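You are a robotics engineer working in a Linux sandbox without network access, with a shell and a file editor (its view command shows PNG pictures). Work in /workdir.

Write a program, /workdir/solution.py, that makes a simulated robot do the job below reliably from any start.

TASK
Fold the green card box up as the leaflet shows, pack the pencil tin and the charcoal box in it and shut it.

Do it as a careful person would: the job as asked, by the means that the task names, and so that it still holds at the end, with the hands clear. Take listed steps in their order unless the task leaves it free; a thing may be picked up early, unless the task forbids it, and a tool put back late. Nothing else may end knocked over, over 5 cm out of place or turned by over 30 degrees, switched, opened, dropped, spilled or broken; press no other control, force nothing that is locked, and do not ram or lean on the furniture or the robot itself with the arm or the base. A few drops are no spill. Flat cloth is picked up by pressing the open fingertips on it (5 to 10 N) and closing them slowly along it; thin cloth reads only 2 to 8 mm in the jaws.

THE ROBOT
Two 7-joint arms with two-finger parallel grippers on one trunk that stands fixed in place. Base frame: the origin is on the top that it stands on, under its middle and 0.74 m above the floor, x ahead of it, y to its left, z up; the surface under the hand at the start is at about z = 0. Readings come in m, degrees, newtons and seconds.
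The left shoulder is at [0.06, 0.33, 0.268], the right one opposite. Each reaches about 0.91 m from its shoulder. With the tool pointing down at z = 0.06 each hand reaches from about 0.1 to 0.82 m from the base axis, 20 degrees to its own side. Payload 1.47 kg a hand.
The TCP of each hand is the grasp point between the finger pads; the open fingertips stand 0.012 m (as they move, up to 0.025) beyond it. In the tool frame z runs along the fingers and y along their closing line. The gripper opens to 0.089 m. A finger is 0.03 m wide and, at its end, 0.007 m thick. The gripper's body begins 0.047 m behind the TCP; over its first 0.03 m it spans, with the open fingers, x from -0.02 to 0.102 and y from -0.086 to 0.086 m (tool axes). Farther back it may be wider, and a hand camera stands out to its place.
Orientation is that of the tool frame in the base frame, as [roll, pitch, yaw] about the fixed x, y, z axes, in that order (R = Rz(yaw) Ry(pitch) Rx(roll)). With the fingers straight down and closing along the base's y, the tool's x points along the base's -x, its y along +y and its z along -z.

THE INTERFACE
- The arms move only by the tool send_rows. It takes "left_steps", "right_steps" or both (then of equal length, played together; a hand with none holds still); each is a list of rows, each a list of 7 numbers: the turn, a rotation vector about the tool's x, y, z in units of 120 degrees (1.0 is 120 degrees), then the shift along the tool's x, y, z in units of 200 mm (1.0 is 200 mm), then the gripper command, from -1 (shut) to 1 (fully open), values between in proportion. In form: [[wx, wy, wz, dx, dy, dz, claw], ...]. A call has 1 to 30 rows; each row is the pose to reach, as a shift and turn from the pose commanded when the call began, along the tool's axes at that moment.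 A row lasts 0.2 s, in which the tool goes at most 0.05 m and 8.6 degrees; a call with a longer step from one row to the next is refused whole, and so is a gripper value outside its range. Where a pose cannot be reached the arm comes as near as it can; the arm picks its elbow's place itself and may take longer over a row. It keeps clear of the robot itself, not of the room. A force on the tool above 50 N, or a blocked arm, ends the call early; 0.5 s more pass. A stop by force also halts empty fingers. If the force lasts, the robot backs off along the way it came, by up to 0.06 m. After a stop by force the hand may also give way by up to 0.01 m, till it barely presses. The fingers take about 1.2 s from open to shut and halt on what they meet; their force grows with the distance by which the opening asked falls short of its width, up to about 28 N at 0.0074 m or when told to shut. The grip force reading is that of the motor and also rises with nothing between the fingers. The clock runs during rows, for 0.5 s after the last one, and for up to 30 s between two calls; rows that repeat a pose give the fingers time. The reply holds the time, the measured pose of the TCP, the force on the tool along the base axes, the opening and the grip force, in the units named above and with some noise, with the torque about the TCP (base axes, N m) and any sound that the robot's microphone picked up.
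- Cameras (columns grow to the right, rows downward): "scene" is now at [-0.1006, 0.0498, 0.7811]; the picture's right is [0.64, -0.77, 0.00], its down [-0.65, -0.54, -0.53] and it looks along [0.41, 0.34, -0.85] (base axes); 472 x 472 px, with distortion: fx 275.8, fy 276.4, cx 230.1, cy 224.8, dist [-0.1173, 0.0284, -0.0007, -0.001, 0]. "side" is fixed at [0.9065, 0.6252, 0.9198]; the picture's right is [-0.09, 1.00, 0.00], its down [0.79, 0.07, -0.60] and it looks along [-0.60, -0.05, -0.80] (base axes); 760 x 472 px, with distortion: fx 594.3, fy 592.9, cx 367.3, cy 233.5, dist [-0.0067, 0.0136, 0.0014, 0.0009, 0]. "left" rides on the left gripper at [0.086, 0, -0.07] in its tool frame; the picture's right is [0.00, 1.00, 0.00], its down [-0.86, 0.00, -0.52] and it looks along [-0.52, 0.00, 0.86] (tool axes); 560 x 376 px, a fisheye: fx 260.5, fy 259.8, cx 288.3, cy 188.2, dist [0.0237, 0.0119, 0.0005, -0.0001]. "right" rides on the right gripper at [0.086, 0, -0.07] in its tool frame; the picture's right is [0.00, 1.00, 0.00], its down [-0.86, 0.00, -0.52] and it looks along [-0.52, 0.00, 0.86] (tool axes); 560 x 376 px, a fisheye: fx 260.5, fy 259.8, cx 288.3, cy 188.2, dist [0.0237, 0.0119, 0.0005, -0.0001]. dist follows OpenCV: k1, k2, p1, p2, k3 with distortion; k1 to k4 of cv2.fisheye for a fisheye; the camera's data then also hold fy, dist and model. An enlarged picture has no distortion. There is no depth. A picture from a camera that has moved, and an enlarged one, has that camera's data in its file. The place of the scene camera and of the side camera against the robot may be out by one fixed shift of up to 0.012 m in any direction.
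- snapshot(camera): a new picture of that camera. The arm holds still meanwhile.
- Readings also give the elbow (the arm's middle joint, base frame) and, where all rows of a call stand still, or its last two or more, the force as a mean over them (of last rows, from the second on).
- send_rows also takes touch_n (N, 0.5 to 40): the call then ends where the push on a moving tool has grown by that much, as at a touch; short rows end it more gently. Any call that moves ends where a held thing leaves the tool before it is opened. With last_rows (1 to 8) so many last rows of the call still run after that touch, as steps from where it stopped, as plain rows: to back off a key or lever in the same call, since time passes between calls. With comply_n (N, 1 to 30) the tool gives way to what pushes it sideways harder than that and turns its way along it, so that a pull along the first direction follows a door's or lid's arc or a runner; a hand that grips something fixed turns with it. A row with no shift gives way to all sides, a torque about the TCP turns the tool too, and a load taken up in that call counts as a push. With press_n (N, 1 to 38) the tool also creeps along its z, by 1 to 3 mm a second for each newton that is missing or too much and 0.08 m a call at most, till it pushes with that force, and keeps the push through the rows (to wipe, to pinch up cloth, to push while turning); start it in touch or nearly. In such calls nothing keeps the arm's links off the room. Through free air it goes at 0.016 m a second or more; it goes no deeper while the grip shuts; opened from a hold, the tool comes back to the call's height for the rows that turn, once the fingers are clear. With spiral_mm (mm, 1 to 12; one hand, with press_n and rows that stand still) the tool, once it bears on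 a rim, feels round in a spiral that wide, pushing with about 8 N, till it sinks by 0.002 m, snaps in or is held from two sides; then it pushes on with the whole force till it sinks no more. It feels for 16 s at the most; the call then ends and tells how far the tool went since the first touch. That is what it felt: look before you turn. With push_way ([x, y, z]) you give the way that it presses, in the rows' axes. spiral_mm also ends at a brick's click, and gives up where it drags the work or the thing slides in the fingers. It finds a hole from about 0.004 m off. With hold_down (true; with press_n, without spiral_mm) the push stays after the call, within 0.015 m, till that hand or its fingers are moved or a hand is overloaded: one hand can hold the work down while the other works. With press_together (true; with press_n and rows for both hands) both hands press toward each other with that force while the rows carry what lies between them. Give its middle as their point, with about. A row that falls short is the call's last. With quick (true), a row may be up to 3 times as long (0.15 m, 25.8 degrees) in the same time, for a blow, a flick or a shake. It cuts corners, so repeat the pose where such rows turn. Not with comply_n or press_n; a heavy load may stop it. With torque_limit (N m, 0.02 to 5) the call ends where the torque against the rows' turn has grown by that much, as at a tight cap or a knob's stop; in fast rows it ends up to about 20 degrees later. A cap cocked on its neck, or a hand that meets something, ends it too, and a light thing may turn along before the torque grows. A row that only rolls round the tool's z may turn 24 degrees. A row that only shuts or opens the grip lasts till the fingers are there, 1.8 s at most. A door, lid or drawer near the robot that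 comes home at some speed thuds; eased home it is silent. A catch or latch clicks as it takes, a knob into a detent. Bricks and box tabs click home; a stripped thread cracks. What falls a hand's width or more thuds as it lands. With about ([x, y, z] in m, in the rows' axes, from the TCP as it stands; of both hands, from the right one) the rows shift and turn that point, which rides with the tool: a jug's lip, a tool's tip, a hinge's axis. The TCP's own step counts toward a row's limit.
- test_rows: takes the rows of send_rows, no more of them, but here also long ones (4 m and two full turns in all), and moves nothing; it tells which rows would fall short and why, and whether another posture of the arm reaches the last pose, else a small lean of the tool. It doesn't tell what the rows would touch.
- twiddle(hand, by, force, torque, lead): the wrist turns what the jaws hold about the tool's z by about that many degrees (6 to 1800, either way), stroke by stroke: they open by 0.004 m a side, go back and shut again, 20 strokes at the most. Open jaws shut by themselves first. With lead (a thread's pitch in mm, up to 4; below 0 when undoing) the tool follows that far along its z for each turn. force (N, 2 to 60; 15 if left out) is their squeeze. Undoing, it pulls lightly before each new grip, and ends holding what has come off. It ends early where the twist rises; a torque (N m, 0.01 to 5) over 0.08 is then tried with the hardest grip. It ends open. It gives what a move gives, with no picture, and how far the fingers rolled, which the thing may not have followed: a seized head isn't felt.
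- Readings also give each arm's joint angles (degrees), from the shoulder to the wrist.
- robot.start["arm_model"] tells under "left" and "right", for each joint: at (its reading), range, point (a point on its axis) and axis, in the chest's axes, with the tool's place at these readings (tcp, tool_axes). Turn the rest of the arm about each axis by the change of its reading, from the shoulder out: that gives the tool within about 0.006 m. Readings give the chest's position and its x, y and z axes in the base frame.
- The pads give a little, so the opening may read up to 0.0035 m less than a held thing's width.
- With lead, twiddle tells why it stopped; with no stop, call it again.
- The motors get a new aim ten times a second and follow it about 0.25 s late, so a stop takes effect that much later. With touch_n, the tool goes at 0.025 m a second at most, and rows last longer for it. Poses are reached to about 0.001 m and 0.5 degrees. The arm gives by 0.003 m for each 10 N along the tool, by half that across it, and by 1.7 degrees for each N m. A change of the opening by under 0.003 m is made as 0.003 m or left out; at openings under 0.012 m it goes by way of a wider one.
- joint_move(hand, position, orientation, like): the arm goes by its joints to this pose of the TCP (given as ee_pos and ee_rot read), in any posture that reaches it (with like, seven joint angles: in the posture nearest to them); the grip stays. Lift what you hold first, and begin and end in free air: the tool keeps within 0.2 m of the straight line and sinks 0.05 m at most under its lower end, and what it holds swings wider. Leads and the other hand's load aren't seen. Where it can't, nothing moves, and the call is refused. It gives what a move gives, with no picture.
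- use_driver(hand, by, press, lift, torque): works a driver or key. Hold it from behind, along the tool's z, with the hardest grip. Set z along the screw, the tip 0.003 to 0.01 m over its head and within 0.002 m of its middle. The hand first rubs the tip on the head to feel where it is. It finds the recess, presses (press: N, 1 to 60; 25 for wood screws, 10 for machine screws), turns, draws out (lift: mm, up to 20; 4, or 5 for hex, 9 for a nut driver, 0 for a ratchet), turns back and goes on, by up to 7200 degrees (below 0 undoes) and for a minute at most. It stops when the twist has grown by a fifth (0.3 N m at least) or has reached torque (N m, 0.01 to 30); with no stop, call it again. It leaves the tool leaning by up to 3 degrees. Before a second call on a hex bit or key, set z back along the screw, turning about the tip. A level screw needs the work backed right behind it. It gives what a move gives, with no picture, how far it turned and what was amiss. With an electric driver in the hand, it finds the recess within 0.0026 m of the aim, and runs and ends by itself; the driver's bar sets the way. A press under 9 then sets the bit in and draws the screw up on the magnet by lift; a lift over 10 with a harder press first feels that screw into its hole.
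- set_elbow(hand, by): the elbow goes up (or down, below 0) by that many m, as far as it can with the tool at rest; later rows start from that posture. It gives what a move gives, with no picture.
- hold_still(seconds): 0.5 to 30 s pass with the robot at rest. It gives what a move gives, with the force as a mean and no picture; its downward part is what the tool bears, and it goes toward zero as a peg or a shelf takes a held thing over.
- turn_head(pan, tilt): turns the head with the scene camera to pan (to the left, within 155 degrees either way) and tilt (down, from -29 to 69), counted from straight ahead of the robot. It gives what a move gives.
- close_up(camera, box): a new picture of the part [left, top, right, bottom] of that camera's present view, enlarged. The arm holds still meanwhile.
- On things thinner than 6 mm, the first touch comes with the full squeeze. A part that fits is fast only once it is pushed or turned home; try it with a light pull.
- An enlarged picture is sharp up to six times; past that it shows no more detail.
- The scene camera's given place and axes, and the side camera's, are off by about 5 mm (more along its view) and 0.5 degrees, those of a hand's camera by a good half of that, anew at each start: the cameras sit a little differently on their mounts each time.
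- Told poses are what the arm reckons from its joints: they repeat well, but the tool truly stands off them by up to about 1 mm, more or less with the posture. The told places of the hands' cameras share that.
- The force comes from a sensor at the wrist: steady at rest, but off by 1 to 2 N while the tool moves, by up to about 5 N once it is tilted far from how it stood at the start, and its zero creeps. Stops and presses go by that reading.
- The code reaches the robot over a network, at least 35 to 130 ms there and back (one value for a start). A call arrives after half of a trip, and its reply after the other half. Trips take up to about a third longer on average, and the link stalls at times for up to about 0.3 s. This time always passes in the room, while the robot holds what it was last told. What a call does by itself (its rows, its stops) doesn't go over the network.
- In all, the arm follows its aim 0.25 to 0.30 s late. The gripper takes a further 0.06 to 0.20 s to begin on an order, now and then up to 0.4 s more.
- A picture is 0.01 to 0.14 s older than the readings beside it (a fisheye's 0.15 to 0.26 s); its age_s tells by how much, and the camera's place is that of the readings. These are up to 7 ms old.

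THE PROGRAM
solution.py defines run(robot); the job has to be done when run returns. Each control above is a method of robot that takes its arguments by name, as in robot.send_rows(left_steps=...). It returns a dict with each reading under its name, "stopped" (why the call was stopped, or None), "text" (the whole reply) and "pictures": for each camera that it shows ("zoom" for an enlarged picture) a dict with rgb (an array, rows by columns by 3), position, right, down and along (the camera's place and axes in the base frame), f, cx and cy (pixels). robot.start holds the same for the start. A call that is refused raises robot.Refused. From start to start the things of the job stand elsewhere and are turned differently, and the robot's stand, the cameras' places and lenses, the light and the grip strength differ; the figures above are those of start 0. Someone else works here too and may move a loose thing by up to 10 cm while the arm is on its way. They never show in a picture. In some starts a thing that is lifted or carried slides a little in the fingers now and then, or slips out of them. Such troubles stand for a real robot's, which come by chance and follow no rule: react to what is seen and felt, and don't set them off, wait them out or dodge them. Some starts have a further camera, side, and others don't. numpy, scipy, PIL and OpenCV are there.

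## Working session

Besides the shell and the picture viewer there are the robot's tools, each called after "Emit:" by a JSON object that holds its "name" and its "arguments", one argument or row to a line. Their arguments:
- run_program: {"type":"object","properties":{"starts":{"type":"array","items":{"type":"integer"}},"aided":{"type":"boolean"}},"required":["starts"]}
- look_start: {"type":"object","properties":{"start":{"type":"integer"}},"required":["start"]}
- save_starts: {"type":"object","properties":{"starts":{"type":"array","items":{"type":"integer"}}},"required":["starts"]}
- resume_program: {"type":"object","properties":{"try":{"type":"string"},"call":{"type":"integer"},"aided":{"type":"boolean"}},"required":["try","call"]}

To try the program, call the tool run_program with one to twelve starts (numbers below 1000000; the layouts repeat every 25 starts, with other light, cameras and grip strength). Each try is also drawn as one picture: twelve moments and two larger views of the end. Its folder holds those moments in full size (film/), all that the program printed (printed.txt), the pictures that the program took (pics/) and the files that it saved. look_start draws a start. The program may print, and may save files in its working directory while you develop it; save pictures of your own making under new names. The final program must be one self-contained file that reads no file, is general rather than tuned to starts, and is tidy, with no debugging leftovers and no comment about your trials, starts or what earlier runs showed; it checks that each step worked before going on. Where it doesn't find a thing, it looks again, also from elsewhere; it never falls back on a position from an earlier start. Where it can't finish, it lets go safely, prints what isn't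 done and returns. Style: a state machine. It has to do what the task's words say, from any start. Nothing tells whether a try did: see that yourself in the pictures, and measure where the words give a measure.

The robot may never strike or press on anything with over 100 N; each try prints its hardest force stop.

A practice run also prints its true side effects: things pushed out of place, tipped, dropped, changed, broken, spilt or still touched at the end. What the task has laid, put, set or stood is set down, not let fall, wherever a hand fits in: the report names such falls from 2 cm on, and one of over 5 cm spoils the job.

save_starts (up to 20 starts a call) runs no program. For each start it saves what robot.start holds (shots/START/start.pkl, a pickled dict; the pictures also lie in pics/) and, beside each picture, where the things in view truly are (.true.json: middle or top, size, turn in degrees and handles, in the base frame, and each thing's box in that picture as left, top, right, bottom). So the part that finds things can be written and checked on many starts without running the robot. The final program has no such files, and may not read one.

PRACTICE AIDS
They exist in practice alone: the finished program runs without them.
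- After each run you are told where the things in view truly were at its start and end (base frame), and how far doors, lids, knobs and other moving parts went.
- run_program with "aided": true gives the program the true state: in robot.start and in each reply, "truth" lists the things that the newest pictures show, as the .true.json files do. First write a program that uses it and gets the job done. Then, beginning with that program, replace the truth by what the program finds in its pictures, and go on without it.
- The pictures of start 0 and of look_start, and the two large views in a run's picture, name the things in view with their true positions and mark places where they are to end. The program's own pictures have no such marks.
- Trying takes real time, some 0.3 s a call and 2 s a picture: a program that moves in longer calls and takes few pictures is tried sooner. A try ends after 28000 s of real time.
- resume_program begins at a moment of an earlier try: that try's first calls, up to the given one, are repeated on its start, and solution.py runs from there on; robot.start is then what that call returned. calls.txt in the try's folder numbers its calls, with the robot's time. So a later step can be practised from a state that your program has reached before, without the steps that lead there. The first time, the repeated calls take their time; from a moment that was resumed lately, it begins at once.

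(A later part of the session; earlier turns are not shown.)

```bash
cd /workdir; cat src/60_skills.py
```

```text
# ---------------------------------------------------------------------------------- handiwork

HOLD_FORCE, DRAG_FORCE, EAR_FOLD, GRASP_Z = 26, 8, 162, 0.004
BERTHS = (0.012, 0.03, 0.005)    # how far loose things are to be from the work: at first, and after failures
FOLDS = {"side": (152, 8, 4.5), "wing": (157, 8, 4.5), "flap": (112, 1, 16)}    # over-fold to, seconds there, hand's tilt


class Hands:
    """What the hands do to the box and to the loose things."""

    def __init__(self, arms, eyes):
        self.arms, self.eyes = arms, eyes
        self.station, self.planned, self.berth = None, None, None
        self.holding, self.push_way, self.source = None, None, None
        self.follows, self.stroked, self.idle_force = 0.65, set(), None

    def box(self):
        return self.eyes.box()

    def begin(self, station, berth=BERTHS[0]):
        self.station, self.planned, self.berth = station, self.box(), berth

    def obstacle(self, grace=0.0):
        """A loose thing that is in the way of the step in hand, or None."""
        others = {name: place for name, place in self.eyes.loose().items() if name != self.station.name or len(self.station.route) > 1}
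        return next((name for name, place in others.items() if self.station.room_for(name, place[None])[0] < self.berth - grace), None)

    def approach(self, hand, hover, then, within=FINE, views=4):
        """Takes the hand to hover(), a pose and opening by the box, and corrects it by a fresh look."""
        arms = self.arms
        for slack in (1.0, 0.15, 0.15):
            arms.travel(hand, *hover(), then)
            there = arms.aim[hand]
            self.eyes.look_at_box(within=within if slack == 1 else ROUGH, slack=slack, views=views)
            distance, angle = gap(self.box(), self.planned)
            if distance > 0.012 or angle > 4 or self.obstacle(0.008):
                raise Changed("something has been moved")
            if gap(there, arms.aim[hand])[0] < 0.005:
                return arms.move(hand, hover(), step=0.01)
        return arms.travel(hand, *hover(), then)

    # -- holding the card down

    def holds_for(self, station):
        return self.holding == (station.hands[STEADY], station.poses[0][0].tolist())

    def hold(self, station):
        arms, hand, M = self.arms, station.hands[STEADY], station.poses[0][0]
        if self.holding:
            return

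        def at(z):
            return self.box() @ shift(z=z) @ M

        if arms.room.setbacks:    # the working arm may not get past the steady one, so it goes first
            arms.travel(OTHER[hand], shift(z=0.02) @ self.box() @ station.poses[1][-1], station.stage.needs[1].width)
        self.approach(hand, lambda: (at(0.09), 0), [at(0.004)], ROUGH)
        if arms.move(hand, at(0.012), step=0.005, touch_n=6):
            raise Failed("something is in the holding hand's way")
        arms.move(hand, at(0.004), step=0.003)
        fingers = at(0)[:3, 2]
        self.push_way = unit(-UP - 0.35 * unit(fingers * [1, 1, 0]))
        arms.busy, self.holding = hand, (hand, M.tolist())
        force = HOLD_FORCE * min(1, (0.8 / norm((at(0)[:3, 3] - SHOULDER[hand])[:2])) ** 2.5)
        arms.move(hand, pause=10, press_n=force, hold_down=True, push_way=(at(0)[:3, :3].T @ self.push_way).tolist())
        if arms.force(hand)[2] < HOLD_FORCE / 2:
            raise Failed("the holding hand doesn't bear on the card")
        self.eyes.tie(hand)

    def release(self):
        """Tells whether a hand was holding the card down."""
        if not self.holding:
            return False
        arms, hand = self.arms, self.holding[0]
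        path = pose(p=np.linspace(0, 0.08, 3)[:, None] * UP - 0.018 * self.push_way) @ arms.pose(hand)
        with contextlib.suppress(Cramped):
            arms.make_room(hand, path, 0)
        self.eyes.tie(None)
        self.holding, arms.busy, arms.aim[hand] = None, None, arms.pose(hand)
        arms.move(hand, *path, step=0.02)
        arms.arrive(hand, 0.003)
        return True

    # -- folding

    def land(self, hand, at, then, within=FINE):
        """Sets the fingertips on the table and tells at what height they met it; at(z) is the pose for a height."""
        arms = self.arms
        self.approach(hand, lambda: at(0.085), then, within)
        if arms.move(hand, at(0.025), at(0.007), step=0.005, touch_n=5):
            raise Failed("the fingers came down on something")
        arms.arrive(hand)
        self.idle_force = arms.force(hand)
        arms.move(hand, at(-0.004), step=0.003, touch_n=1.5)
        height = arms.aim[hand][2, 3] - at(0)[0][2, 3]
        if height > 0.0026 and self.station.name not in self.stroked:
            raise Failed("the fingers came down on the card")
        return height if height < 0.0026 else 0.001

    def bears(self, hand, crease, most):
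        """Whether a lifted panel pushes back on the finger. From now on it may not lie flat."""
        self.stroked.add(self.station.name)
        return 1.2 < (self.arms.force(hand) - self.idle_force) @ (self.box() @ crease)[:3, 0] < most

    def fold(self, station):
        """Lifts a panel by its edge, folds it well past upright so that the crease takes a set, and lets it spring back."""
        arms, hand, name, need = self.arms, station.hands[WORKING], station.name, station.stage.needs[1]
        goal, seconds, last_tilt = FOLDS[name.split()[-1]]
        crease, outline = PANELS[name][1:]
        first, last = apply(np.linalg.inv(crease), need.points[:2])
        length, crease = apply(np.linalg.inv(crease), outline)[:, 0].max(), crease @ shift(y=first[1])
        R, slide, width = crease[:3, :3].T @ station.turns[1], last[1] - first[1], need.width
        finger, radius = np.sign(R[0, 1]), (length + CARD) * sin(39) + 0.001

        def at(u, z, v=0.0, tilt=4.5):
            return self.box() @ crease @ tip(ry(tilt) @ R, (u, v, z), width, finger), width

        def lifting(angle):
            return at(length * cos(angle) - 0.0015 * sin(angle) - 0.011, table + (length + CARD) * sin(angle))

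        def over(angle):
            return at(radius * cos(angle) + 0.0015 * sin(angle), table + 0.0015 + radius * sin(angle) - 0.0015 * cos(angle),
                      np.interp(angle, [85, 115], [0, slide]), last_tilt)

        def stand_up():
            """Tells whether the finger jammed on the way."""
            return arms.move(hand, at(0.002, table + radius, tilt=last_tilt), step=0.005, turn=3, pause=1, touch_n=7)

        def folded():
            u, _, z = apply(np.linalg.inv(self.box() @ crease) @ arms.pose(hand), [tip_offset(arms.width(hand), finger)])[0]
            return np.degrees(np.arctan2(z - table - 0.0015, u) + np.arcsin(0.0015 / np.hypot(u, z)))

        if self.eyes.angles[name] < 45:
            table = self.land(hand, lambda z: at(length + 0.012, z), self.box() @ station.poses[1])
            for top in (30, 39, 39, 39, 39):
                arms.move(hand, at(length + 0.002, table), at(length - 0.0055, table), *map(lifting, np.linspace(0, top, 9)), pause=3)
                if self.bears(hand, crease, 9.5) and top > 35 and not stand_up():
                    break
                arms.move(hand, at(length + 0.008, table + length * sin(top)), at(length + 0.008, table + 0.0005), pause=1)
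            else:
                raise Failed(f"the {name} doesn't come up")
        else:
            table, outside = 0.0007, length * cos(self.eyes.angles[name]) + 0.016
            self.approach(hand, lambda: at(outside, 0.085), self.box() @ station.poses[1])
            arms.move(hand, at(outside, table + radius), step=0.01)
            if stand_up():
                raise Failed(f"the {name} doesn't give way")
        angle = goal
        arms.move(hand, *map(over, np.linspace(90, angle, 9)[1:]), step=0.02, pause=1)
        while folded() < goal - 1 and angle < goal + 20:
            angle += min(8, 1.2 * (goal - folded()))
            arms.move(hand, over(angle), pause=2)
        arms.wait(seconds)
        arms.move(hand, *map(over, np.arange(angle - 15, 114, -15)),
                  *[at(u, z, slide, last_tilt) for u, z in ((0, radius), (0.012, radius), (0.025, 0.085))], step=0.02)

    def ear(self, station):
        """Sweeps an ear round its upright crease with the shut fingers, then sets its side wall upright again."""
        arms, hand, R = self.arms, station.hands[WORKING], station.turns[1]
        s, end = np.sign(station.stage.needs[1].points[0, :2])

        def at(angle, off=0.0015, z=0.01):
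            along, outward = np.array([-s * sin(angle), end * cos(angle), 0]), np.array([s * cos(angle), end * sin(angle), 0])
            corner = np.clip(4 * R.T @ outward, -1, 1) * [0.015, 0.012, 0]
            return self.box() @ tip(R, np.array([s * 0.0865, end * 0.0782, z]) + 0.042 * along + off * outward + R @ corner)

        def beside(x, z):
            return self.box() @ tip(R, (s * (x + (0.015 if abs(R[0, 0]) > 0.5 else 0.012)), end * 0.05, z))

        start = np.clip(self.eyes.angles[station.name] + 3, -25, 55)
        self.approach(hand, lambda: (at(start, 0.022, 0.075), 0), self.box() @ station.poses[1])
        if arms.move(hand, at(start, 0.022), step=0.005, touch_n=5):
            raise Failed("the fingers came down on something")
        arms.move(hand, *map(at, np.linspace(start, 90, 8)), *map(at, np.linspace(90, EAR_FOLD, 8)[1:]))
        arms.wait(5)
        arms.move(hand, *map(at, np.linspace(EAR_FOLD, 70, 6)[1:]), at(70, z=0.075), beside(0.11, 0.075), beside(0.11, 0.035))
        arms.move(hand, beside(0.085, 0.035), step=0.01, pause=1)
        arms.move(hand, beside(0.11, 0.035), beside(0.11, 0.085), step=0.02)

    def front_wall(self, station):
        """Stands the front wall up, rolls its top and the inner wall over the ears, and presses the tabs into their slots."""
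        arms, hand, crease = self.arms, station.hands[WORKING], PANELS["front wall"][1]
        R, length = crease[:3, :3].T @ station.turns[1], 0.1025
        outer = np.sign(R[0, 1])

        def at(u, z, tilt=6.5, width=0.04, finger=outer):
            return self.box() @ crease @ tip(ry(tilt) @ R, (u, 0, z), width, finger), width

        def arc(hinge, radius, angles):
            return [at(hinge + radius * cos(a) - 0.0015 * sin(a), table + (radius + 0.002) * sin(a)) for a in angles]

        def top(angle, depth=0.0):
            return at(-0.002 - 0.021 * sin(angle) + (0.002 - depth) * cos(angle),
                      0.0507 + 0.021 * cos(angle) + (0.002 - depth) * sin(angle), 2)

        def inner(u, z, tilt=0.0, width=0.028):
            return at(u, z, tilt, width, -outer)

        def rolling(angle):
            u, z = -0.0066 - 0.041 * cos(angle) - 0.0005 * sin(angle), 0.0515 - 0.041 * sin(angle) + 0.0005 * cos(angle)
            across = np.array([0.002 - u, z - np.interp(angle, [10, 68], [0.025, 0.0135])])
            return inner(u, z, heading(across), norm(across))

        def lift_end():
            """Breaks the upper crease, then lifts the whole strip by its end."""
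            for _ in range(3):
                enter = [at(u, table) for u in (length + 0.002, length - 0.0055, length - 0.011)]
                arms.move(hand, *enter, *arc(0.0525, 0.039, np.linspace(0, 48, 11)), pause=1)
                arms.move(hand, at(length + 0.008, table + 0.029), at(length + 0.008, table + 0.0005), pause=1)
                arms.move(hand, *enter, *arc(0, length - 0.013, np.r_[0, np.linspace(0, 45, 12)]), pause=3)
                if self.bears(hand, crease, 8):
                    return
                arms.move(hand, at(length + 0.008, 0.065), at(length + 0.008, table + 0.0005), pause=1)
            raise Failed("the front wall doesn't come up")

        wall, steep = np.cumsum([self.eyes.angles[name] for name in ("front wall", "wall top", "inner wall")])[::2]
        if wall < 45:
            if steep < 50:
                table = self.land(hand, lambda z: at(length + 0.012, z), self.box() @ station.poses[1])
                lift_end()
                rise = [(0.062, 0.032), (0.047, 0.03), (0.036, 0.035)]
            else:
                outside = 0.049 * cos(wall) + 0.053 * max(cos(steep), 0) + 0.018
                rise = [(0.049 * cos(a) - 0.005, 0.002 + 0.046 * sin(a)) for a in np.linspace(max(wall, 0), 45, 5)]
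                self.approach(hand, lambda: at(outside, 0.1, width=0.07), self.box() @ station.poses[1])
                arms.move(hand, at(outside, rise[0][1], width=0.07), at(outside, rise[0][1]), step=0.008)
            arms.move(hand, *[at(u, z) for u, z in rise], at(0.022, 0.041), at(0.002, 0.044), step=0.006, pause=15)
            arms.move(hand, at(0.002, 0.058), at(0, 0.071), *[top(a, 0.007) for a in np.linspace(0, 75, 13)[1:]])
            arms.wait(8)
            arms.move(hand, *map(top, (60, 30, 0)), at(0.04, 0.085), at(0.08, 0.085), inner(0.055, 0.085, 38, 0.054), pause=1)
        else:
            self.approach(hand, lambda: inner(0.08, 0.1, 38, 0.054), self.box() @ station.poses[1])
            arms.move(hand, inner(0.055, 0.085, 38, 0.054))
        path = ((0.02, 0.084), (-0.005, 0.082), (-0.027, 0.074), (-0.042, 0.06))
        arms.move(hand, *[inner(u, z, 38, 0.054) for u, z in path], step=0.008, pause=1)
        arms.move(hand, *map(rolling, (10, 25, 40, 55)), step=0.004, turn=4, pause=1)
        arms.move(hand, inner(-0.022, 0.012), inner(-0.0235, 0.0048), step=0.004, pause=1)
        for _ in range(4):
            arms.move(hand, inner(-0.006, 0.0075, width=0), pause=1)
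            pinched = arms.grip(hand, 0)
            if pinched < 0.0125:
                break
            arms.move(hand, inner(-pinched - 0.001, 0.0075, width=pinched + 0.007), pause=3)
        arms.move(hand, inner(-0.018, 0.007, width=0.032), pause=1)
        arms.move(hand, inner(-0.018, 0.085, width=0.032), step=0.02)
        if pinched > 0.0125:
            raise Failed("the inner wall doesn't come home")
        arms.move(hand, inner(-0.008, 0.075, width=0), inner(-0.008, 0.06, width=0), pause=1)
        arms.move(hand, inner(-0.008, 0.05, width=0), step=0.003, touch_n=2)
        arms.move(hand, pause=20, press_n=15)
        arms.lift(hand, 0.11)

    def back_wall(self, station):
        """One hand tips the tray, the other reaches under the lid and carries it up and over to set the back wall's crease."""
        arms, (steady, hand) = self.arms, station.hands
        grip = tip(station.turns[0], (0, FRONT_WALL_Y, 0.03))

        def at(y, z):
            return self.box() @ tip(station.turns[1], (0, y, z))

        self.take_wall(steady, grip, self.box() @ station.poses[0])
        self.approach(hand, lambda: (at(0.36, 0.1), 0), self.box() @ station.poses[1], ROUGH)
        held = arms.aim[steady]
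        self.eyes.tie(None)
        arms.move(steady, shift(z=0.002) @ self.box() @ about(rx(12), (0, -0.083, 0)) @ np.linalg.inv(self.box()) @ held, turn=3)
        if arms.move(hand, at(0.36, 0.015), step=0.005, touch_n=5):
            raise Failed("the fingers came down on something")
        arms.move(hand, at(0.268, 0.015), step=0.025, pause=1)
        arms.move(steady, held, turn=3, pause=1)
        path = ((0.268, 0.03), (0.262, 0.055), (0.245, 0.085), (0.22, 0.11), (0.19, 0.13), (0.165, 0.135),
                (0.16, 0.1), (0.145, 0.06), (0.135, 0.03), (0.115, 0.033), (0.1, 0.038), (0.085, 0.04))
        arms.move(hand, *[at(y, z) for y, z in path], step=0.01)
        arms.wait(8)
        arms.move(hand, at(0.13, 0.04), at(0.18, 0.06), at(0.22, 0.08), at(0.26, 0.12), step=0.02)
        self.leave_wall(steady)

    def lid(self, station):
        """One hand swings the lid over and down; the other backs the box, then tucks the flap in behind the front wall."""
        arms, (steady, hand) = self.arms, station.hands
        wall, lid = self.eyes.angles["back wall"], self.eyes.angles["lid"]

        def face(y, z, tilt):
            return self.box() @ tip(leaning(90, tilt, 180), (0, y, z), x=-0.015)

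        def on_lid(wall, lid, along, off=0.008):
            way, out = np.array([0, cos(wall + lid), sin(wall + lid)]), np.array([0, sin(wall + lid), -cos(wall + lid)])
            hinge = np.array([0, 0.0815 + 0.0494 * cos(wall), 0.0015 + 0.0494 * sin(wall)])
            return self.box() @ tip(station.turns[1], hinge + along * way + off * out)

        def swing(*path):
            steps = [q for a, b in zip(path, path[1:]) for q in np.linspace(a, b, 5)[1:]]
            arms.move(hand, *[on_lid(*q) for q in steps], step=0.02, pause=1)

        self.approach(steady, lambda: (face(-0.12, 0.11, 25), 0), self.box() @ station.poses[0])
        if arms.move(steady, face(-0.11, 0.04, 25), step=0.005, touch_n=5):
            raise Failed("the fingers came down on something")
        arms.busy = steady
        self.approach(hand, lambda: (on_lid(wall - 3, lid - 7, 0.1, 0.03), 0), self.box() @ station.poses[1], ROUGH, views=0)
        arms.move(steady, face(-0.084, 0.04, 25), step=0.01)
        swing((wall - 3, lid - 7, 0.085), (max(wall, 60), max(lid, 22), 0.08), (max(wall, 78), max(lid, 22), 0.075),
              (90, max(lid, 22), 0.07), (90, max(lid, 40), 0.064), (90, 55, 0.06), (90, 65, 0.058), (90, 73, 0.058))
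        arms.move(steady, face(-0.1, 0.04, 25), face(-0.1, 0.058, 10), step=0.01)
        arms.move(steady, face(-0.068, 0.058, 10), step=0.003, pause=1)
        swing((90, 73, 0.058), (90, 78, 0.059), (90, 83, 0.06), (90, 88, 0.061), (90, 92, 0.062))
        arms.move(steady, face(-0.11, 0.06, 10), step=0.01)
        swing((90, 92, 0.062), (90, 97, 0.064), (90, 102, 0.066))
        arms.wait(3)
        arms.lift(hand, 0.15, step=0.01)
        arms.lift(steady, 0.13)
        arms.busy = None

    # -- moving the box

    def take_wall(self, hand, grip, then):
        arms = self.arms
        self.approach(hand, lambda: (shift(z=0.06) @ self.box() @ grip, 0.035), then, ROUGH)
        if arms.move(hand, self.box() @ grip, step=0.005, touch_n=4):
            raise Failed("the fingers came down on the wall")
        arms.busy = hand
        if not 0.0005 < arms.grip(hand, 0) < 0.013:
            raise Failed("the fingers don't hold the wall")
        self.eyes.tie(hand)

    def leave_wall(self, hand):
        self.eyes.tie(None)
        self.arms.busy = None
        self.arms.grip(hand, 0.035)
        self.arms.lift(hand, 0.12)

    def slide(self, route):
        """Takes the box by a wall and slides it along the route, as far as one grip reaches."""
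        def reached(choice):
            free = self.arms.room.fit(choice[0], flat(route) @ choice[1], 0.035)[2]
            count = np.argmin(np.r_[free > 0, False])
            return count, min(free[:count].min(initial=1), ENOUGH), self.eyes.knows_camera(choice[0])

        hand, grip = max(itertools.product(HANDS, wall_grips(self.eyes.angles)), key=reached)
        route = route[:reached((hand, grip))[0]]
        if len(route) < 2:
            raise Failed("no grip takes the box along its way")
        self.take_wall(hand, grip, flat(route) @ grip)
        card = apply(flat(route[::2]), card_points(self.eyes.angles, 0.05)).reshape(-1, 3)
        if apart(self.arms.balls(OTHER[hand]), (card, 0.0)) < 0.03:
            self.arms.give_way(OTHER[hand], (card, 0.0))
        self.arms.make_room(hand, flat(route) @ grip, 0.035)
        self.arms.move(hand, *flat(route[1:]) @ grip, step=0.015, turn=4, pause=1)
        self.leave_wall(hand)
        self.eyes.place = route[-1]

    def nudge(self, goal):
        """Turns the flat blank as the goal lies by pushing its edge, if a hand can, and tells whether one did."""
        arms, room, options = self.arms, self.arms.room, []
        turn, card = wrap(goal[2] - self.eyes.place[2]), card_points(self.eyes.angles, 0.05)
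        for (edge, pivot, sign), part in itertools.product(edge_pushes(), (1, 0.5)):
            motion = about(rz(np.linspace(0, part * turn, 5)), pivot)
            places = place_of(self.box() @ motion)
            left = card_room(room, card, rectangle(0.15, 0.15), places)
            for hand, camera in itertools.product(HANDS, range(0, 360, 90) if sign * turn > 0 else []):
                stroke = motion @ edge @ tip(down(camera), (-0.007 if camera % 180 else -0.015, 0, 0))
                poses = self.box() @ np.array([pose(p=-0.012 * edge[:3, 0]) @ stroke[0], *stroke])
                free = min(room.fit(hand, np.vstack([poses, shift(z=HOVER) @ poses[[0, -1]]]), 0)[2].min(),
                           room.on_table(poses[:, :3, 3]).min() - 0.01, left[2:].min() - 0.005, AMPLE)
                options.append((cramped(free) + norm(places[-1, :2] - goal[:2]) + 0.1 * (part < 1), hand, np.linalg.inv(self.box()) @ poses, motion[-1]))
        cost, hand, stroke, motion = min(options, key=lambda option: option[0])
        if np.isinf(cost):
            return False
        table = self.land(hand, lambda z: (self.box() @ shift(z=z) @ stroke[0], 0), self.box() @ stroke, ROUGH)
        arms.move(hand, *self.box() @ shift(z=table + 0.0003) @ stroke, step=0.005, pause=1)
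        arms.lift(hand, 0.12)
        self.eyes.place = place_of(self.box() @ motion)
        self.eyes.look_at_box(slack=4)
        return True

    def drag(self, goal):
        """Draws the flat blank toward the goal with the open fingertips; it follows them only in part."""
        arms, origin = self.arms, self.eyes.place
        for part in (1, 0.6, 0.3):
            wanted = part * (goal - origin) * [1, 1, 0]
            stroke = wanted / self.follows
            spots = apply(self.box(), DRAG_SPOTS) - np.clip(stroke - wanted, -0.04, 0.04) / 2 * (abs(DRAG_SPOTS[:, 1:2]) < 0.11)
            spots = spots[np.minimum(arms.room.on_table(spots), arms.room.on_table(spots + stroke)) > 0.04]
            strokes = np.array([[tip(down(camera), spot + s * stroke + z * UP, 0.06) for s in (0, 0.5, 1) for z in (0, HOVER)]
                                for spot in spots for camera in range(0, 360, 30)])
            free = np.array([arms.room.fit(hand, strokes, 0.06)[2].min(-1) for hand in HANDS]).T
            if free.max() > ENOUGH * (part - 0.3):
                break
        else:
            raise Failed("no hand can draw the blank along its way")
        best, which = np.unravel_index(np.argmax(np.minimum(free, AMPLE)), free.shape)
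        hand, start = HANDS[which], strokes[best, 0]
        self.approach(hand, lambda: (shift(z=0.08) @ start, 0.06), strokes[best], ROUGH)
        arms.move(hand, shift(z=0.03) @ start, step=0.02)
        arms.move(hand, shift(z=-0.004) @ start, step=0.004, touch_n=2)
        if arms.aim[hand][2, 3] > start[2, 3] + 0.006:
            raise Failed("the fingers came down on something")
        arms.move(hand, pause=8, press_n=DRAG_FORCE)
        arms.move(hand, pose(p=stroke) @ arms.aim[hand], step=0.005, pause=1, press_n=DRAG_FORCE)
        arms.lift(hand, 0.12)
        self.eyes.place = origin + wanted
        self.eyes.look_at_box(slack=3)
        if norm(stroke) > 0.03:
            self.follows = np.clip(dot(self.eyes.place - origin, stroke) / dot(stroke, stroke), 0.5, 0.9)

    # -- the leaflet

    def slide_leaflet(self, goal):
        """Takes the leaflet by an upper corner and slides it toward the goal, as far as one grip reaches."""
        arms, room, back, width = self.arms, self.arms.room, shift(z=-0.065), 0.07
        route = np.array([between(room.leaflet, goal, s) for s in np.linspace(0, 1, 13)])
        without = copy.copy(room)
        without.leaflet = shift(z=-9)

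        def reached(choice):
            hand, poses = choice[0], np.array([route @ choice[1], route @ choice[1] @ back])
            joints = solve_in_turn(hand, poses)
            free = np.minimum(without.fit(hand, poses, width, joints)[2], 0.001 * (joints[..., 5] - 10)).min(0)
            count = np.argmin(np.r_[free > ENOUGH, False])
            return count, min(free[:count].min(initial=1), AMPLE)

        hand, grip = max(itertools.product(HANDS, page_grips()), key=reached)
        route = route[:reached((hand, grip))[0]]
        if len(route) < 2 or room.to_leaflets_way(self.eyes.solid_points(), route[-1]).min() < 0.005:
            raise Failed("the leaflet can't be slid along its way")
        page = apply(route[::2], page_points(1)).reshape(-1, 3), 0.0
        if apart(arms.balls(OTHER[hand]), page) < 0.04:
            arms.give_way(OTHER[hand], page)
        arms.travel(hand, route[0] @ grip @ back, width, route @ grip)
        try:
            if arms.move(hand, route[0] @ grip, step=0.005, touch_n=3):
                raise Failed("the fingers met the leaflet's edge")
            arms.grip(hand, 0)
            arms.move(hand, *route[1:] @ grip, step=0.012, pause=1)
        finally:
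            room.leaflet = arms.aim[hand] @ np.linalg.inv(grip) if arms.opening[hand] < width else room.leaflet
            room.leaflet = flat(place_of(room.leaflet))
            arms.grip(hand, width)
            arms.move(hand, arms.aim[hand] @ back, step=0.015)
        self.eyes.follow_leaflet()

    # -- the loose things

    def grasp_room(self, name, hand, grasps, places):
        """For each place of the thing and each grasp, the room that the hand has."""
        poses = flat(places)[:, None] @ grasps
        centres, radii, free = self.arms.room.fit(hand, poses, ITEMS[name][1] + 0.024)
        return np.minimum(free, apart(some((centres, radii), LOWER_BALLS), (self.eyes.solid_points(name, 0.008, 0.012), -0.003)))

    def pick(self, name, hand, grasp):
        """Takes the thing up by this grasp, a pose in its own frame."""
        arms, eyes, width, planned = self.arms, self.eyes, ITEMS[name][1], self.eyes.items[name]
        hover = shift(z=0.09) @ flat(planned) @ grasp
        arms.travel(hand, hover, 0.08, [flat(planned) @ grasp])
        eyes.refind_item(name, hand)
        distance, angle = gap(flat(planned), flat(eyes.items[name]))
        if distance > 0.02 or angle > 15 or self.grasp_room(name, hand, grasp[None], eyes.items[name][None]).max() < 0:
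            raise Changed(f"the {name} has been moved")
        M = flat(eyes.items[name]) @ grasp
        if gap(arms.aim[hand], hover)[0] > 0.005:
            arms.travel(hand, hover, 0.08, [M])
        arms.move(hand, (shift(z=0.06) @ M, width + 0.024), step=0.015)
        if arms.move(hand, M, step=0.005, touch_n=4) and arms.aim[hand][2, 3] > M[2, 3] + 0.006:
            raise Failed(f"the fingers came down on the {name}")
        if not -0.005 < arms.grip(hand, 0) - width < 0.0015:
            raise Failed(f"the fingers don't hold the {name}")
        arms.loaded, self.source = hand, (name, M)
        eyes.taken.add(name)
        arms.move(hand, shift(z=0.04) @ M, step=0.015)

    def set_down(self, name, M):
        """Lowers the thing in hand to that pose of the hand, and lets go of it once it lies there."""
        arms, hand, width = self.arms, self.arms.loaded, ITEMS[name][1]
        above = arms.aim[hand][2, 3]
        if arms.width(hand) < width - 0.006:
            raise Failed(f"the {name} is no longer in the fingers")
        arms.move(hand, shift(z=-0.008) @ M, step=0.004, touch_n=3)
        if 0.005 < arms.aim[hand][2, 3] - M[2, 3] < 0.03:
            arms.move(hand, pause=15, press_n=8)
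        if arms.aim[hand][2, 3] - M[2, 3] > 0.014:
            raise Failed(f"the {name} came down on something")
        arms.loaded = None
        arms.grip(hand, width + 0.012)
        arms.lift(hand, above + 0.02)
        arms.grip(hand, 0.08)

    def put(self, name, M, place):
        """Sets the thing in hand down on the table at a place; M is the hand's pose there."""
        self.arms.travel(self.arms.loaded, shift(z=0.04) @ M, 0, [M])
        self.set_down(name, M)
        self.eyes.items[name] = place
        self.eyes.taken.discard(name)

    def put_in_box(self, name, M):
        """Sets the thing in hand down in the box, where M is the hand's pose, and looks whether it lies in its place."""
        hand, eyes = self.arms.loaded, self.eyes

        def at(z):
            return shift(z=z) @ self.box() @ M

        self.approach(hand, lambda: (at(0.07), 0), [at(0)], ROUGH)
        self.set_down(name, at(0))
        eyes.items[name] = place = place_of(self.box() @ shift(y=PACKED_Y[name]))
        eyes.refind_item(name, hand)
        corners = apply(np.linalg.inv(flat(place)) @ flat(eyes.items[name]), rectangle(*ITEMS[name][:2]))
        if (abs(corners).max(0) > (0.088, ITEMS[name][1] / 2 + 0.016, 1)).any():
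            raise Failed(f"the {name} doesn't lie in its place")

    def unload(self):
        """Takes a thing that is still in the fingers back to where it came from; one that is lost counts as loose again."""
        arms, hand, (name, M) = self.arms, self.arms.loaded, self.source
        place = self.eyes.items[name]
        if arms.width(hand) > ITEMS[name][1] - 0.006:
            arms.aim[hand] = arms.pose(hand)
            arms.lift(hand, 0.1)
            return self.put(name, M, place)
        arms.loaded = None
        self.eyes.taken.discard(name)
        self.eyes.items[name] = place_of(arms.pose(hand))
        arms.lift(hand, 0.16)
        arms.grip(hand, 0.08)
        return self.eyes.find_item(name, [self.eyes.shot(hand)])


def item_grasps(name, tilts):
    """Grasps across the thing's width, in its own frame, the plainest first."""
    return np.array([tip(ry(tilt) @ down(camera), (x, 0, GRASP_Z + 0.015 * sin(abs(tilt))), ITEMS[name][1])
                     for tilt in tilts for x in (0, 0.02, -0.02) for camera in (0, 180)])
```

```bash
cd /workdir; cat src/70_job.py; cat src/40_arms.py
```

```text
# ---------------------------------------------------------------------------------- the state machine

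STEPS = (("right side", "left side"), ("right back ear", "left back ear"), ("right front ear", "left front ear"),
         ("front wall",), ("right wing", "left wing"), ("flap",), ("back wall",), ("pencil tin",), ("charcoal box",), ("lid",))
GOOD_ANGLES = {"side": (81, 98), "ear": (86, 112), "wing": (86, 106), "flap": (45, 80), "back wall": (32, 75),
               "front wall": (82, 97), "lid": (174, 190)}
TRIES, MOVES = 6, 60


class Job:
    """Each state is a method that does its part and returns the next state."""

    def __init__(self, robot):
        self.arms = Arms(robot)
        self.eyes = Eyes(self.arms)
        self.hands = Hands(self.arms, self.eyes)
        self.done, self.worked, self.surveyed = set(), None, False
        self.failures, self.moves, self.leaflet_goal = 0, 0, None

    def remaining(self):
        return [names for group in STEPS if (names := [name for name in group if name not in self.done])]

    def survey(self):
        for hand in HANDS:
            self.arms.lift(hand, TRAVEL_Z)
        self.eyes.survey()
        self.leaflet_goal = self.place_aside()
        self.surveyed = True
        return self.choose

    def place_aside(self):
        """Where the leaflet is to stand meanwhile, if it leaves too little room anywhere on the table."""
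        room = self.arms.room
        if roomy_places(room, ENOUGH + 0.002):
            return None
        for along in (0.25, -0.25, 0.35, -0.35, 0.45, -0.45):
            goal = pose(p=along * room.table[0, :3]) @ room.leaflet
            foot = apply(goal, np.vstack([rim(LEAFLET_FOOT * scale, 0.02)[0] for scale in (1.1, 0.7, 0.3)]))
            if (room.to_leaflets_way(self.eyes.solid_points(), goal).min() > 0.02 and room.to_robot(foot).min() > 0.05
                    and roomy_places(room.with_leaflet_at(goal), AMPLE - 0.004) > 30 and self.eyes.bare(foot[room.to_leaflet(foot) > 0.05])):
                room.covers(foot)
                return goal
        return None

    def shift_leaflet(self):
        self.hands.slide_leaflet(self.leaflet_goal)
        return self.moved

    def choose(self):
        """Picks the next step and where to do it."""
        if not self.remaining():
            self.eyes.watch_leaflet()
            self.leaflet_goal = self.arms.room.home
        if self.leaflet_goal is not None and not close(self.arms.room.leaflet, self.leaflet_goal, *ASTRAY):
            return self.shift_leaflet
        self.leaflet_goal = None
        if not self.remaining():
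            return self.finish
        (now, *later), eyes, hands = self.remaining(), self.eyes, self.hands
        eyes.watch_leaflet()
        station = find_station(self.arms.room, eyes.angles, eyes.loose(), place_of(eyes.box()), now, sum(later, []))
        hands.begin(station, BERTHS[self.failures % len(BERTHS)])
        if hands.obstacle():
            state = self.clear
        elif len(station.route) > 1:
            state = self.shift_box
        else:
            state = self.pack if station.name in ITEMS else self.crease
        if (state != self.crease or not hands.holds_for(station)) and hands.release():
            eyes.look_at_box(slack=2)
            return self.choose
        return state

    def clear(self):
        """Puts a loose thing out of the way."""
        self.park(self.hands.obstacle(), HANDS)
        return self.moved

    def shift_box(self):
        hands, route = self.hands, self.hands.station.route
        if len(wall_grips(self.eyes.angles)):
            hands.slide(route)
            self.eyes.look_at_box()
        else:
            goal = route[np.argmin(np.r_[(norm(route[:, :2] - route[0, :2]) < 0.08) & (abs(route[:, 2] - route[0, 2]) < 20), False]) - 1]
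            if abs(goal[2] - route[0, 2]) < 5 or not hands.nudge(goal):
                hands.drag(goal)
        return self.moved

    def moved(self):
        self.moves += 1
        if self.moves > MOVES:
            raise Failed("things don't come to lie where they should")
        return self.choose

    def crease(self):
        hands, station = self.hands, self.hands.station
        self.worked = station.name
        if station.name in ("back wall", "lid"):
            (hands.lid if station.name == "lid" else hands.back_wall)(station)
        else:
            hands.hold(station)
            {"ear": hands.ear, "wall": hands.front_wall}.get(station.name.split()[-1], hands.fold)(station)
        return self.check

    def check(self):
        """Looks whether the crease of the last step stands as it should."""
        name, result = self.hands.station.name, self.hands.station.stage.result
        self.eyes.angles.update(result)
        self.eyes.look_at_box(self.worked)
        low, high = GOOD_ANGLES.get(name) or GOOD_ANGLES[name.split()[-1]]
        angle = self.eyes.angles[name] + (name == "lid") * self.eyes.angles["back wall"]
        if not low <= angle <= high:
            raise Failed(f"the {name} stands at {angle:.0f} degrees")
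        if name in ("front wall", "lid"):
            self.eyes.angles.update(result)
        return self.step_done

    def pack(self):
        hands, name, hand = self.hands, self.hands.station.name, self.hands.station.hands[WORKING]
        grasps = item_grasps(name, (0, 8, -8))
        packed = np.array([shift(y=PACKED_Y[name], z=CARD) @ flat((0, 0, turn)) @ grasps for turn in (0, 180)])
        there = self.arms.room.fit(hand, hands.box() @ packed, 0.06)[2]
        free = np.minimum(np.minimum(hands.grasp_room(name, hand, grasps, self.eyes.items[name][None])[0], there.max(0)), ENOUGH)
        i = np.argmax(free)
        if free[i] < 0.004:
            self.park(name, [hand])
            return self.moved
        hands.pick(name, hand, grasps[i])
        hands.put_in_box(name, packed[np.argmax(there[:, i]), i])
        return self.step_done

    def park(self, name, takers):
        """Moves a loose thing to where it is in nobody's way and one of these hands can take it up."""
        hands, room, eyes = self.hands, self.arms.room, self.eyes
        start, grasps = eyes.items[name], item_grasps(name, (0, 8, -8, 15, -15, 30, -30))
        places = np.array([(x, y, start[2] + turn) for x in np.arange(-0.2, 0.8, 0.03) for y in np.arange(-0.9, 0.9, 0.03)
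                           for turn in range(0, 360, 30)])
        corners = apply(flat(places), rectangle(*ITEMS[name][:2]))
        places = places[np.minimum(room.on_table(corners), room.to_furniture(corners)).min(-1) > 0.03]
        free = np.max([in_parts(lambda part: hands.grasp_room(name, taker, grasps[:2], part).max(1), places) for taker in takers], 0)
        places, free = places[free > AMPLE], free[free > AMPLE]
        away = np.minimum(hands.station.room_for(name, places), near_item(name, places, eyes.solid_points(without=name)))
        places, free, away = (part[away > hands.berth + 0.015] for part in (places, free, away))
        bare = eyes.shot("scene").evidence("bare wood", apply(flat(places), rim(rectangle(0.14, 0.08), 0.02)[0])).mean(-1)
        cost = (norm((places - start) * [1, 1, 0]) + 0.0005 * abs(wrap(places[:, 2] - start[2])) - 0.15 * bare
                + 3 * np.maximum(0.16 - away, 0) + 5 * np.maximum(0.05 - free, 0))
        options = []
        for hand in HANDS:
            free = np.minimum(hands.grasp_room(name, hand, grasps, start[None])[0], ENOUGH)
            detour = 0.6 * (behind_mast(hand, places) != behind_mast(hand, start))
            for i in np.argsort(-free, kind="stable")[:min(4, (free > 0).sum())]:
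                there = in_parts(lambda part: hands.grasp_room(name, hand, grasps[i, None], part)[:, 0], places)
                options += [(cost[k] + detour[k] + cramped(free[i]) + cramped(there[k]) + 0.005 * i, hand, i, k) for k in np.nonzero(there > ENOUGH)[0]]
        if not options:
            return self.make_way(name)
        _, hand, i, k = min(options)
        hands.pick(name, hand, grasps[i])
        return hands.put(name, flat(places[k]) @ grasps[i], places[k])

    def make_way(self, name):
        """Slides the box away from a loose thing that no hand can get at."""
        room, eyes = self.arms.room, self.eyes
        area = Map(room, eyes.angles, eyes.loose(), eyes.place, 0.2, 15)
        near = near_items(card_points(eyes.angles, 0.03), {name: eyes.items[name]}, area.places)
        route = area.route(np.argmin(area.cost + 10 * np.maximum(0.1 - near, 0)))
        if len(route) < 2 or not len(wall_grips(eyes.angles)):
            raise Failed(f"found no way to move the {name}")
        self.hands.begin(Station(room, eyes.angles, name, Stage({}, []), HANDS, route[-1:]))
        self.hands.slide(route)
        eyes.look_at_box()

    def step_done(self):
        self.done.add(self.hands.station.name)
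        self.worked, self.failures, self.moves = None, 0, 0
        self.arms.room.caution, self.arms.room.setbacks = 0.0, []
        return self.choose

    def after(self, failure):
        """The state that follows a failure."""
        harmless = isinstance(failure, (Changed, Cramped))
        self.moves += 2 * harmless
        self.failures += not harmless or self.moves > MOVES
        if isinstance(failure, Cramped) and self.surveyed:
            self.arms.room.caution = (self.arms.room.caution + 0.006) % 0.02
            self.arms.room.setbacks.append(self.hands.station)
        return self.recover if self.failures < TRIES else self.finish if self.failures == TRIES else None

    def recover(self):
        """Hands off, then a fresh look."""
        self.let_go()
        if not self.surveyed:
            return self.survey
        self.eyes.taken &= self.done
        self.eyes.look_at_box(self.worked, slack=2)
        return self.choose

    def let_go(self):
        arms = self.arms
        if arms.loaded:
            self.hands.unload()
        for hand in HANDS:
            if not self.hands.holding or hand != self.hands.holding[0]:
                arms.aim[hand] = arms.pose(hand)
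                if arms.reading[f"{hand}_grip_force"] > 10 and arms.width(hand) > 0.0005:
                    arms.grip(hand, arms.width(hand) + 0.015)
                arms.lift(hand, 0.12)
        self.hands.release()
        self.eyes.tie(None)
        arms.busy = None

    def finish(self):
        self.let_go()


def run(robot):
    job = Job(robot)
    state = job.survey
    while state:
        try:
            state = state()
        except Failed as failure:
            print(f"Trouble: {failure}.")
            state = job.after(failure)
    missing = sum(job.remaining(), [])
    if job.surveyed and not close(job.arms.room.leaflet, job.arms.room.home, *ASTRAY):
        missing.append("putting the leaflet back")
    print(f"Not done: {', '.join(missing)}." if missing else "The box is folded, packed and shut.")
# ---------------------------------------------------------------------------------- moving the arms

# The room that a travelling arm keeps: to its limits and the robot; hand and elbow to the leaflet, then to the walls;
# to the table and what is on it; hand and elbow to the other arm.
MARGINS = np.array([0.008, 0.014, 0.022, 0.022, 0.02, 0.02, 0.012, 0.014, 0.028, 0.028])
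DRIFT = 0.03
LOAD, LOAD_RADIUS = np.array([(x, 0, 0.005) for x in (-0.045, 0, 0.045)]), 0.028


def polar(hand, M, joints):
    """A pose as azimuth, radius and height about the shoulder, the fingers' lean (two numbers)
    and their roll, counted the way round that the last joint is turned."""
    offset = M[:3, 3] - SHOULDER[hand]
    R = rz(-heading(offset)) @ M[:3, :3]
    lean = unit(np.cross(-UP, R[:, 2])) * np.degrees(np.arccos(np.clip(-R[2, 2], -1, 1)))
    roll = wrap(heading(spin(lean).T @ R[:, 0]) + joints[6]) - joints[6]
    return np.array([heading(offset), norm(offset[:2]), M[2, 3], lean[0], lean[1], roll])


def from_polar(hand, q):
    azimuth, radius, height, _, _, roll = q.T
    position = np.stack([radius * cos(azimuth), radius * sin(azimuth), height], -1) + SHOULDER[hand] * [1, 1, 0]
    return pose(rz(azimuth) @ spin(q[:, 3:] * [1, 1, 0]) @ down(roll), position)


def rows_between(a, b):
    """About how many rows it takes from one polar pose to another."""
    azimuth, radius, height, lean_x, lean_y, roll = (b - a).T
    length = np.sqrt((np.radians(azimuth) * (a + b).T[1] / 2) ** 2 + radius ** 2 + height ** 2)
    return np.maximum(length / 0.038, np.sqrt(lean_x ** 2 + lean_y ** 2 + (azimuth + roll) ** 2) / 7.6) + 0.1 * length / 0.038


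def drift(hand, M, joints, planned):
    """How far apart the arm's links are in two postures for one pose."""
    return norm(posture(hand, M, 0, joints)[0] - posture(hand, M, 0, planned)[0]).max()


def sag(hand, M, joints):
    """How much the elbow has to rise to be where the plans reckon with, or None if it needn't."""
    planned = solve(hand, M)
    rise = np.diff(links(hand, np.array([joints, planned]))[:, 3, 3, 2])[0]
    return max(rise + 0.003, 0.01) if drift(hand, M, joints, planned) > (DRIFT if rise > -0.001 else 4 * DRIFT) else None


class Arms:
    """Both arms: their last readings and orders, straight moves, and ways round what stands in the room."""

    def __init__(self, robot):
        self.robot, self.reading = robot, robot.start
        self.aim = {hand: self.pose(hand) for hand in HANDS}
        self.opening = {hand: self.width(hand) for hand in HANDS}
        self.room, self.clutter = None, None
        self.busy, self.loaded = None, None
        self.random = np.random.default_rng(0)

    def call(self, control, **arguments):
        try:
            reply = getattr(self.robot, control)(**arguments)
        except self.robot.Refused as refusal:
            raise Failed(f"{control} was refused: {refusal}") from refusal
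        self.reading = {**self.reading, **reply}
        return reply

    def pose(self, hand):
        turn = Rotation.from_euler("xyz", self.reading[f"{hand}_ee_rot"], degrees=True)
        return pose(turn.as_matrix(), self.reading[f"{hand}_ee_pos"])

    def width(self, hand):
        return self.reading[f"{hand}_gripper_width"]

    def force(self, hand):
        return np.array(self.reading[f"{hand}_ft_force"])

    def joints(self, hand):
        return np.array(self.reading[f"{hand}_joint angles"]) * MIRROR[hand]

    def balls(self, hand):
        return posture(hand, self.pose(hand), self.width(hand), self.joints(hand))[:2]

    def wait(self, seconds):
        self.call("hold_still", seconds=float(seconds))

    def row(self, hand, goal, width):
        aim = self.aim[hand]
        step = aim[:3, :3].T @ (goal[:3, 3] - aim[:3, 3])
        return np.r_[turn_between(aim, goal) / 120, step / 0.2, np.clip(width / 0.0445 - 1, -1, 1)]

    def move(self, hand, *waypoints, step=0.04, turn=8.0, pause=0, **options):
        """Goes straight through poses or (pose, opening) pairs. Tells whether touch_n ended the move."""
        track, start, opening = [], self.aim[hand], self.opening[hand]
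        for waypoint in waypoints:
            goal, width = waypoint if isinstance(waypoint, tuple) else (waypoint, opening)
            distance, angle = gap(start, goal)
            n = int(np.ceil(max(distance / step, angle / turn, abs(width - opening) / 0.015, 1) - 1e-6))
            track += [(between(start, goal, i / n), opening + (width - opening) * i / n) for i in range(1, n + 1)]
            start, opening = goal, width
        track += [(start, opening)] * pause
        for _ in range(len(track) + 5):
            rows = list(itertools.takewhile(lambda r: abs(r).max() <= 1, (self.row(hand, *entry) for entry in track[:30])))
            reply = self.call("send_rows", **{f"{hand}_steps": np.array(rows).tolist()}, **options)
            stopped, done = reply["stopped"], len(rows)
            if stopped and (number := re.search(r"row (\d+)", stopped)):
                done = min(int(number.group(1)), done)
            self.aim[hand], self.opening[hand] = track[done - 1]
            if any("out of reach" in key for key in reply) and gap(self.aim[hand], self.pose(hand))[0] > 0.006:
                self.aim[hand] = self.pose(hand)
                raise Cramped(f"the {hand} arm falls short")
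            if stopped or "press_n" in options:
                self.aim[hand] = self.pose(hand)
            if stopped and "touch_n" in options and "as much as" in stopped:
                return True
            if stopped and ("left the tool" not in stopped or hand == self.loaded):
                raise Failed(f"the {hand} arm was stopped: {stopped}")
            track = track[done - 1 if stopped else done:]
            if not track:
                return False
        raise Failed(f"the {hand} arm keeps being stopped")

    def arrive(self, hand, tolerance=0.0012):
        """Makes sure, in free air, that the hand is where it was sent."""
        goal = self.aim[hand]
        for attempt in range(4):
            distance, angle = gap(self.pose(hand), goal)
            if distance < tolerance * max(1, attempt) and angle < 0.7 * max(1, attempt):
                return
            if attempt == 0:
                self.wait(0.5)
                continue
            self.aim[hand] = self.pose(hand)
            if attempt == 3 or distance > 0.05:
                raise Cramped(f"the {hand} hand doesn't get to where it was sent")
            self.move(hand, goal, step=0.01, pause=2)

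    def straighten(self, hand):
        """Brings a sunken elbow back up."""
        for _ in range(6):
            before = self.joints(hand)
            if rise := sag(hand, self.aim[hand], before):
                self.call("set_elbow", hand=hand, by=float(rise))
            if drift(hand, self.aim[hand], self.joints(hand), before) < 0.01:
                return

    def grip(self, hand, width):
        self.move(hand, (self.aim[hand], width), pause=2)
        return self.width(hand)

    def lift(self, hand, height, step=0.02):
        """Straight up to a TCP at least that high, as far as the arm can."""
        with contextlib.suppress(Cramped):
            self.move(hand, shift(z=max(0, height - self.aim[hand][2, 3])) @ self.aim[hand], step=step)
        self.aim[hand] = self.pose(hand)

    def clearance(self, hand, poses, width, clutter, others, joints=None):
        """For each pose, the room left in each of the respects that MARGINS lists; others is a set of balls or None."""
        centres, radii, gaps = self.room.gaps(hand, poses, width, joints)
        tool = some((centres, radii), LOWER_BALLS)
        if hand == self.loaded:
            load = apply(poses, LOAD)
            tool = np.hstack([tool[0], load]), np.r_[tool[1], [LOAD_RADIUS] * len(LOAD)]
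            gaps[:, 1:3] = np.minimum(gaps[:, 1:3], np.stack([self.room.to_robot(load), self.room.to_furniture(load)], -1).min(1) - LOAD_RADIUS)
        return np.c_[gaps, (tool[0][..., 2] - tool[1]).min(-1), apart(tool, (clutter, 0.005 + 0.12 * np.maximum(clutter[:, 2] - 0.06, 0))),
                     np.transpose([apart(part, others) if others else np.ones(len(poses))
                                   for part in (tool, some((centres, radii), 0, LOWER_BALLS))])]

    def scatter(self, ends, count):
        """Random polar poses near two ends and between them, some with the arm drawn in."""
        random, scale = self.random, np.linspace(0.05, 1, count) ** 0.7
        nearer = random.integers(0, 2, count)
        poses = ends[nearer] + random.random((count, 1)) ** 2 * (ends[1 - nearer] - ends[nearer]) * 0.6
        poses += random.normal(size=poses.shape) * scale[:, None] * [14, 0, 0, 5, 5, 25]
        poses[:, 1] += scale * (random.uniform(0.2, 0.6, count) - poses[:, 1]) * (random.random(count) < 0.6)
        poses[:, 2] = np.minimum(poses[:, 2] + scale * random.uniform(0, 0.35, count), max(TRAVEL_Z, ends[:, 2].max()))
        erect, in_plane, rolled = random.random((3, count)) < scale ** 0.5 / 2
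        poses[erect, 3:5] *= 0.3
        poses[in_plane, 3], poses[in_plane, 4] = 0, ends[nearer[in_plane], 4]
        poses[rolled, 5] = ends[np.argmax(abs(ends[:, 4])), 5]
        low, high = ends.min(0), ends.max(0)
        poses[::8] = random.uniform([low[0], 0.17, 0.19, 0, 0, low[5] - 40], [high[0], 0.23, TRAVEL_Z, 0, 0, high[5] + 40], poses[::8].shape)
        return poses

    def way(self, hand, goal, width, others, care=1.0):
        """A short way to the goal that keeps clear, or None, as legs: poses and the joint angles at their end.
        It is sought in a net of random poses."""
        ends, clutter = np.array([self.aim[hand], goal]), self.clutter()
        postures = np.array([self.joints(hand), solve(hand, goal)])
        at_ends = self.clearance(hand, ends, width, clutter, others, postures)
        nodes = np.array([polar(hand, *end) for end in zip(ends, postures)])
        twist = max(35 / care ** 2, abs(self.joints(hand) - solve(hand, ends[0]))[3:].max() + 10)

        def keeps_clear(poses, joints=None, grace=0.0):
            away = norm(poses[:, None, :3, 3] - ends[:, :3, 3])
            needed = np.minimum(care * MARGINS, (at_ends - 0.003 + 0.12 * care ** 2 * away[..., None]).min(1))
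            return (self.clearance(hand, poses, width, clutter, others, joints) >= needed - grace).all(-1)

        def leg(a, b, joints):
            """The poses from node a to node b and the joint angles at its end, if the arm gets there in good posture."""
            poses = from_polar(hand, np.linspace(nodes[a], nodes[b], 2 * int(rows_between(nodes[a], nodes[b]) + 1) + 1))
            if not keeps_clear(poses[1::3], grace=0.03).all():
                return None
            joints = np.vstack([joints, solve_in_turn(hand, poses[1:], joints)])
            planned = solve(hand, poses[-1])
            if abs(joints[-1] - planned)[3:].max() < twist and keeps_clear(poses, joints).all():
                return list(poses[2::2]), planned if sag(hand, poses[-1], joints[-1]) else joints[-1]
            return None

        def free(polars):
            return in_parts(lambda part: keeps_clear(from_polar(hand, part), grace=0.002), polars, 300)

        if direct := leg(0, 1, self.joints(hand)):
            return [direct]
        for count in (500, 2500):
            more = self.scatter(nodes[:2], count)
            nodes = np.vstack([nodes, more[free(more)]])
            effort = rows_between(nodes[:, None], nodes) * (1 + (hand == self.loaded) * 10 * (nodes[:, 2:3] + nodes[:, 2]))
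            near = effort <= np.sort(effort)[:, :12].max(1)
            near[:2] = effort[:2] <= np.sort(effort[:2])[:, :50].max(1, keepdims=True)
            a, b = np.nonzero(np.triu(near | near.T, 1))
            net = np.zeros_like(effort)
            net[a, b] = effort[a, b] * free((nodes[a] + nodes[b]) / 2)
            for _ in range(25):
                onward = dijkstra(net, directed=False, indices=1, return_predecessors=True)[1]
                path, joints, node = [], self.joints(hand), 0
                while onward[node] >= 0:
                    step = next(((n, found) for n in chain(onward, node)[:0:-1] if (found := leg(node, n, joints))), None)
                    if not step:
                        net[node, onward[node]] = net[onward[node], node] = 0
                        break
                    node, (_, joints) = step
                    path.append(step[1])
                if node == 1:
                    return path
                if onward[0] < 0:
                    break
        return None

    def follow(self, hand, legs, width):
        """Tells whether the hand got to the end; it stops where its joints aren't as the next leg was planned."""
        for poses, joints in legs:
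            self.move(hand, (poses[0], width), *poses[1:], step=0.025 if hand == self.loaded else 0.045, turn=8.4)
            self.straighten(hand)
            if abs(self.joints(hand) - joints).max() > 15 and poses is not legs[-1][0]:
                return False
        self.arrive(hand)
        return True

    def go(self, hand, goal, width, care):
        """Tells whether the hand got to the goal on a way that keeps clear."""
        for _ in range(8):
            legs = self.way(hand, goal, max(width, self.width(hand)), self.balls(OTHER[hand]), care)
            if not legs or self.follow(hand, legs, width):
                return bool(legs)
        return False

    def give_way(self, hand, balls, shunned=None):
        """Takes the arm to a near resting pose that is clear of these balls and the other arm, and far from the shunned ones."""
        now, width, other = polar(hand, self.aim[hand], self.joints(hand)), self.opening[hand], self.balls(OTHER[hand])
        rests = np.array(list(itertools.product(MIRROR[hand][0] * np.arange(-135, 76, 10), (0.25, 0.32, 0.4, 0.5, 0.6),
                                                (0.2, TRAVEL_Z), [0], [0], {np.clip(now[5], -140, 140), now[5] / 2})))
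        poses = from_polar(hand, rests)
        good = np.nonzero((self.clearance(hand, poses, width, self.clutter(), other) > MARGINS + 0.003).all(-1))[0]
        away, far = (in_parts(lambda part: apart(posture(hand, part, width), them), poses[good], 50) for them in (balls, shunned or balls))
        effort = (0.3 * rows_between(now, rests[good]) + 200 * np.maximum(0.08 - np.minimum(away, far), 0)
                  + 0.12 * np.maximum(MIRROR[hand][0] * rests[good, 0], 0) + self.random.random(len(good)))
        for i, care in zip(good[away > 0.015][np.argsort(effort[away > 0.015])][::4], (1.0, 1.0, 0.8, 0.8, 0.6)):
            if self.go(hand, poses[i], width, care):
                return
        raise Cramped(f"the {hand} arm finds nowhere to rest")

    def make_room(self, hand, poses, width, passing=()):
        """An idle other arm gives way to the hand at these poses, and as far as it can to those that the hand is passing."""
        other, swept = OTHER[hand], []
        for part in (poses, [*poses, *passing]):
            centres, radii, _ = posture(hand, np.array(part), width)
            swept.append((centres.reshape(-1, 3), np.tile(radii, len(centres))))
        if other != self.busy and apart(swept[1], self.balls(other)) < MARGINS[-1]:
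            self.give_way(other, *swept)

    def travel(self, hand, goal, width, then=()):
        """Takes the hand to the goal. An idle other arm gives way, also to the poses that then follow."""
        wide, passing = max(width, self.width(hand)), []
        for care in (1.0, 0.8, 0.6):
            self.aim[hand] = self.pose(hand)
            try:
                self.make_room(hand, [goal, *then], wide, passing)
                if self.go(hand, goal, width, care):
                    return
                passing = [M for poses, _ in self.way(hand, goal, wide, None) or [] for M in poses]
            except Cramped:
                with contextlib.suppress(Cramped):    # this arm may be what blocks the other one
                    self.give_way(hand, self.balls(OTHER[hand]))
        raise Cramped(f"the {hand} arm finds no clear way")
```

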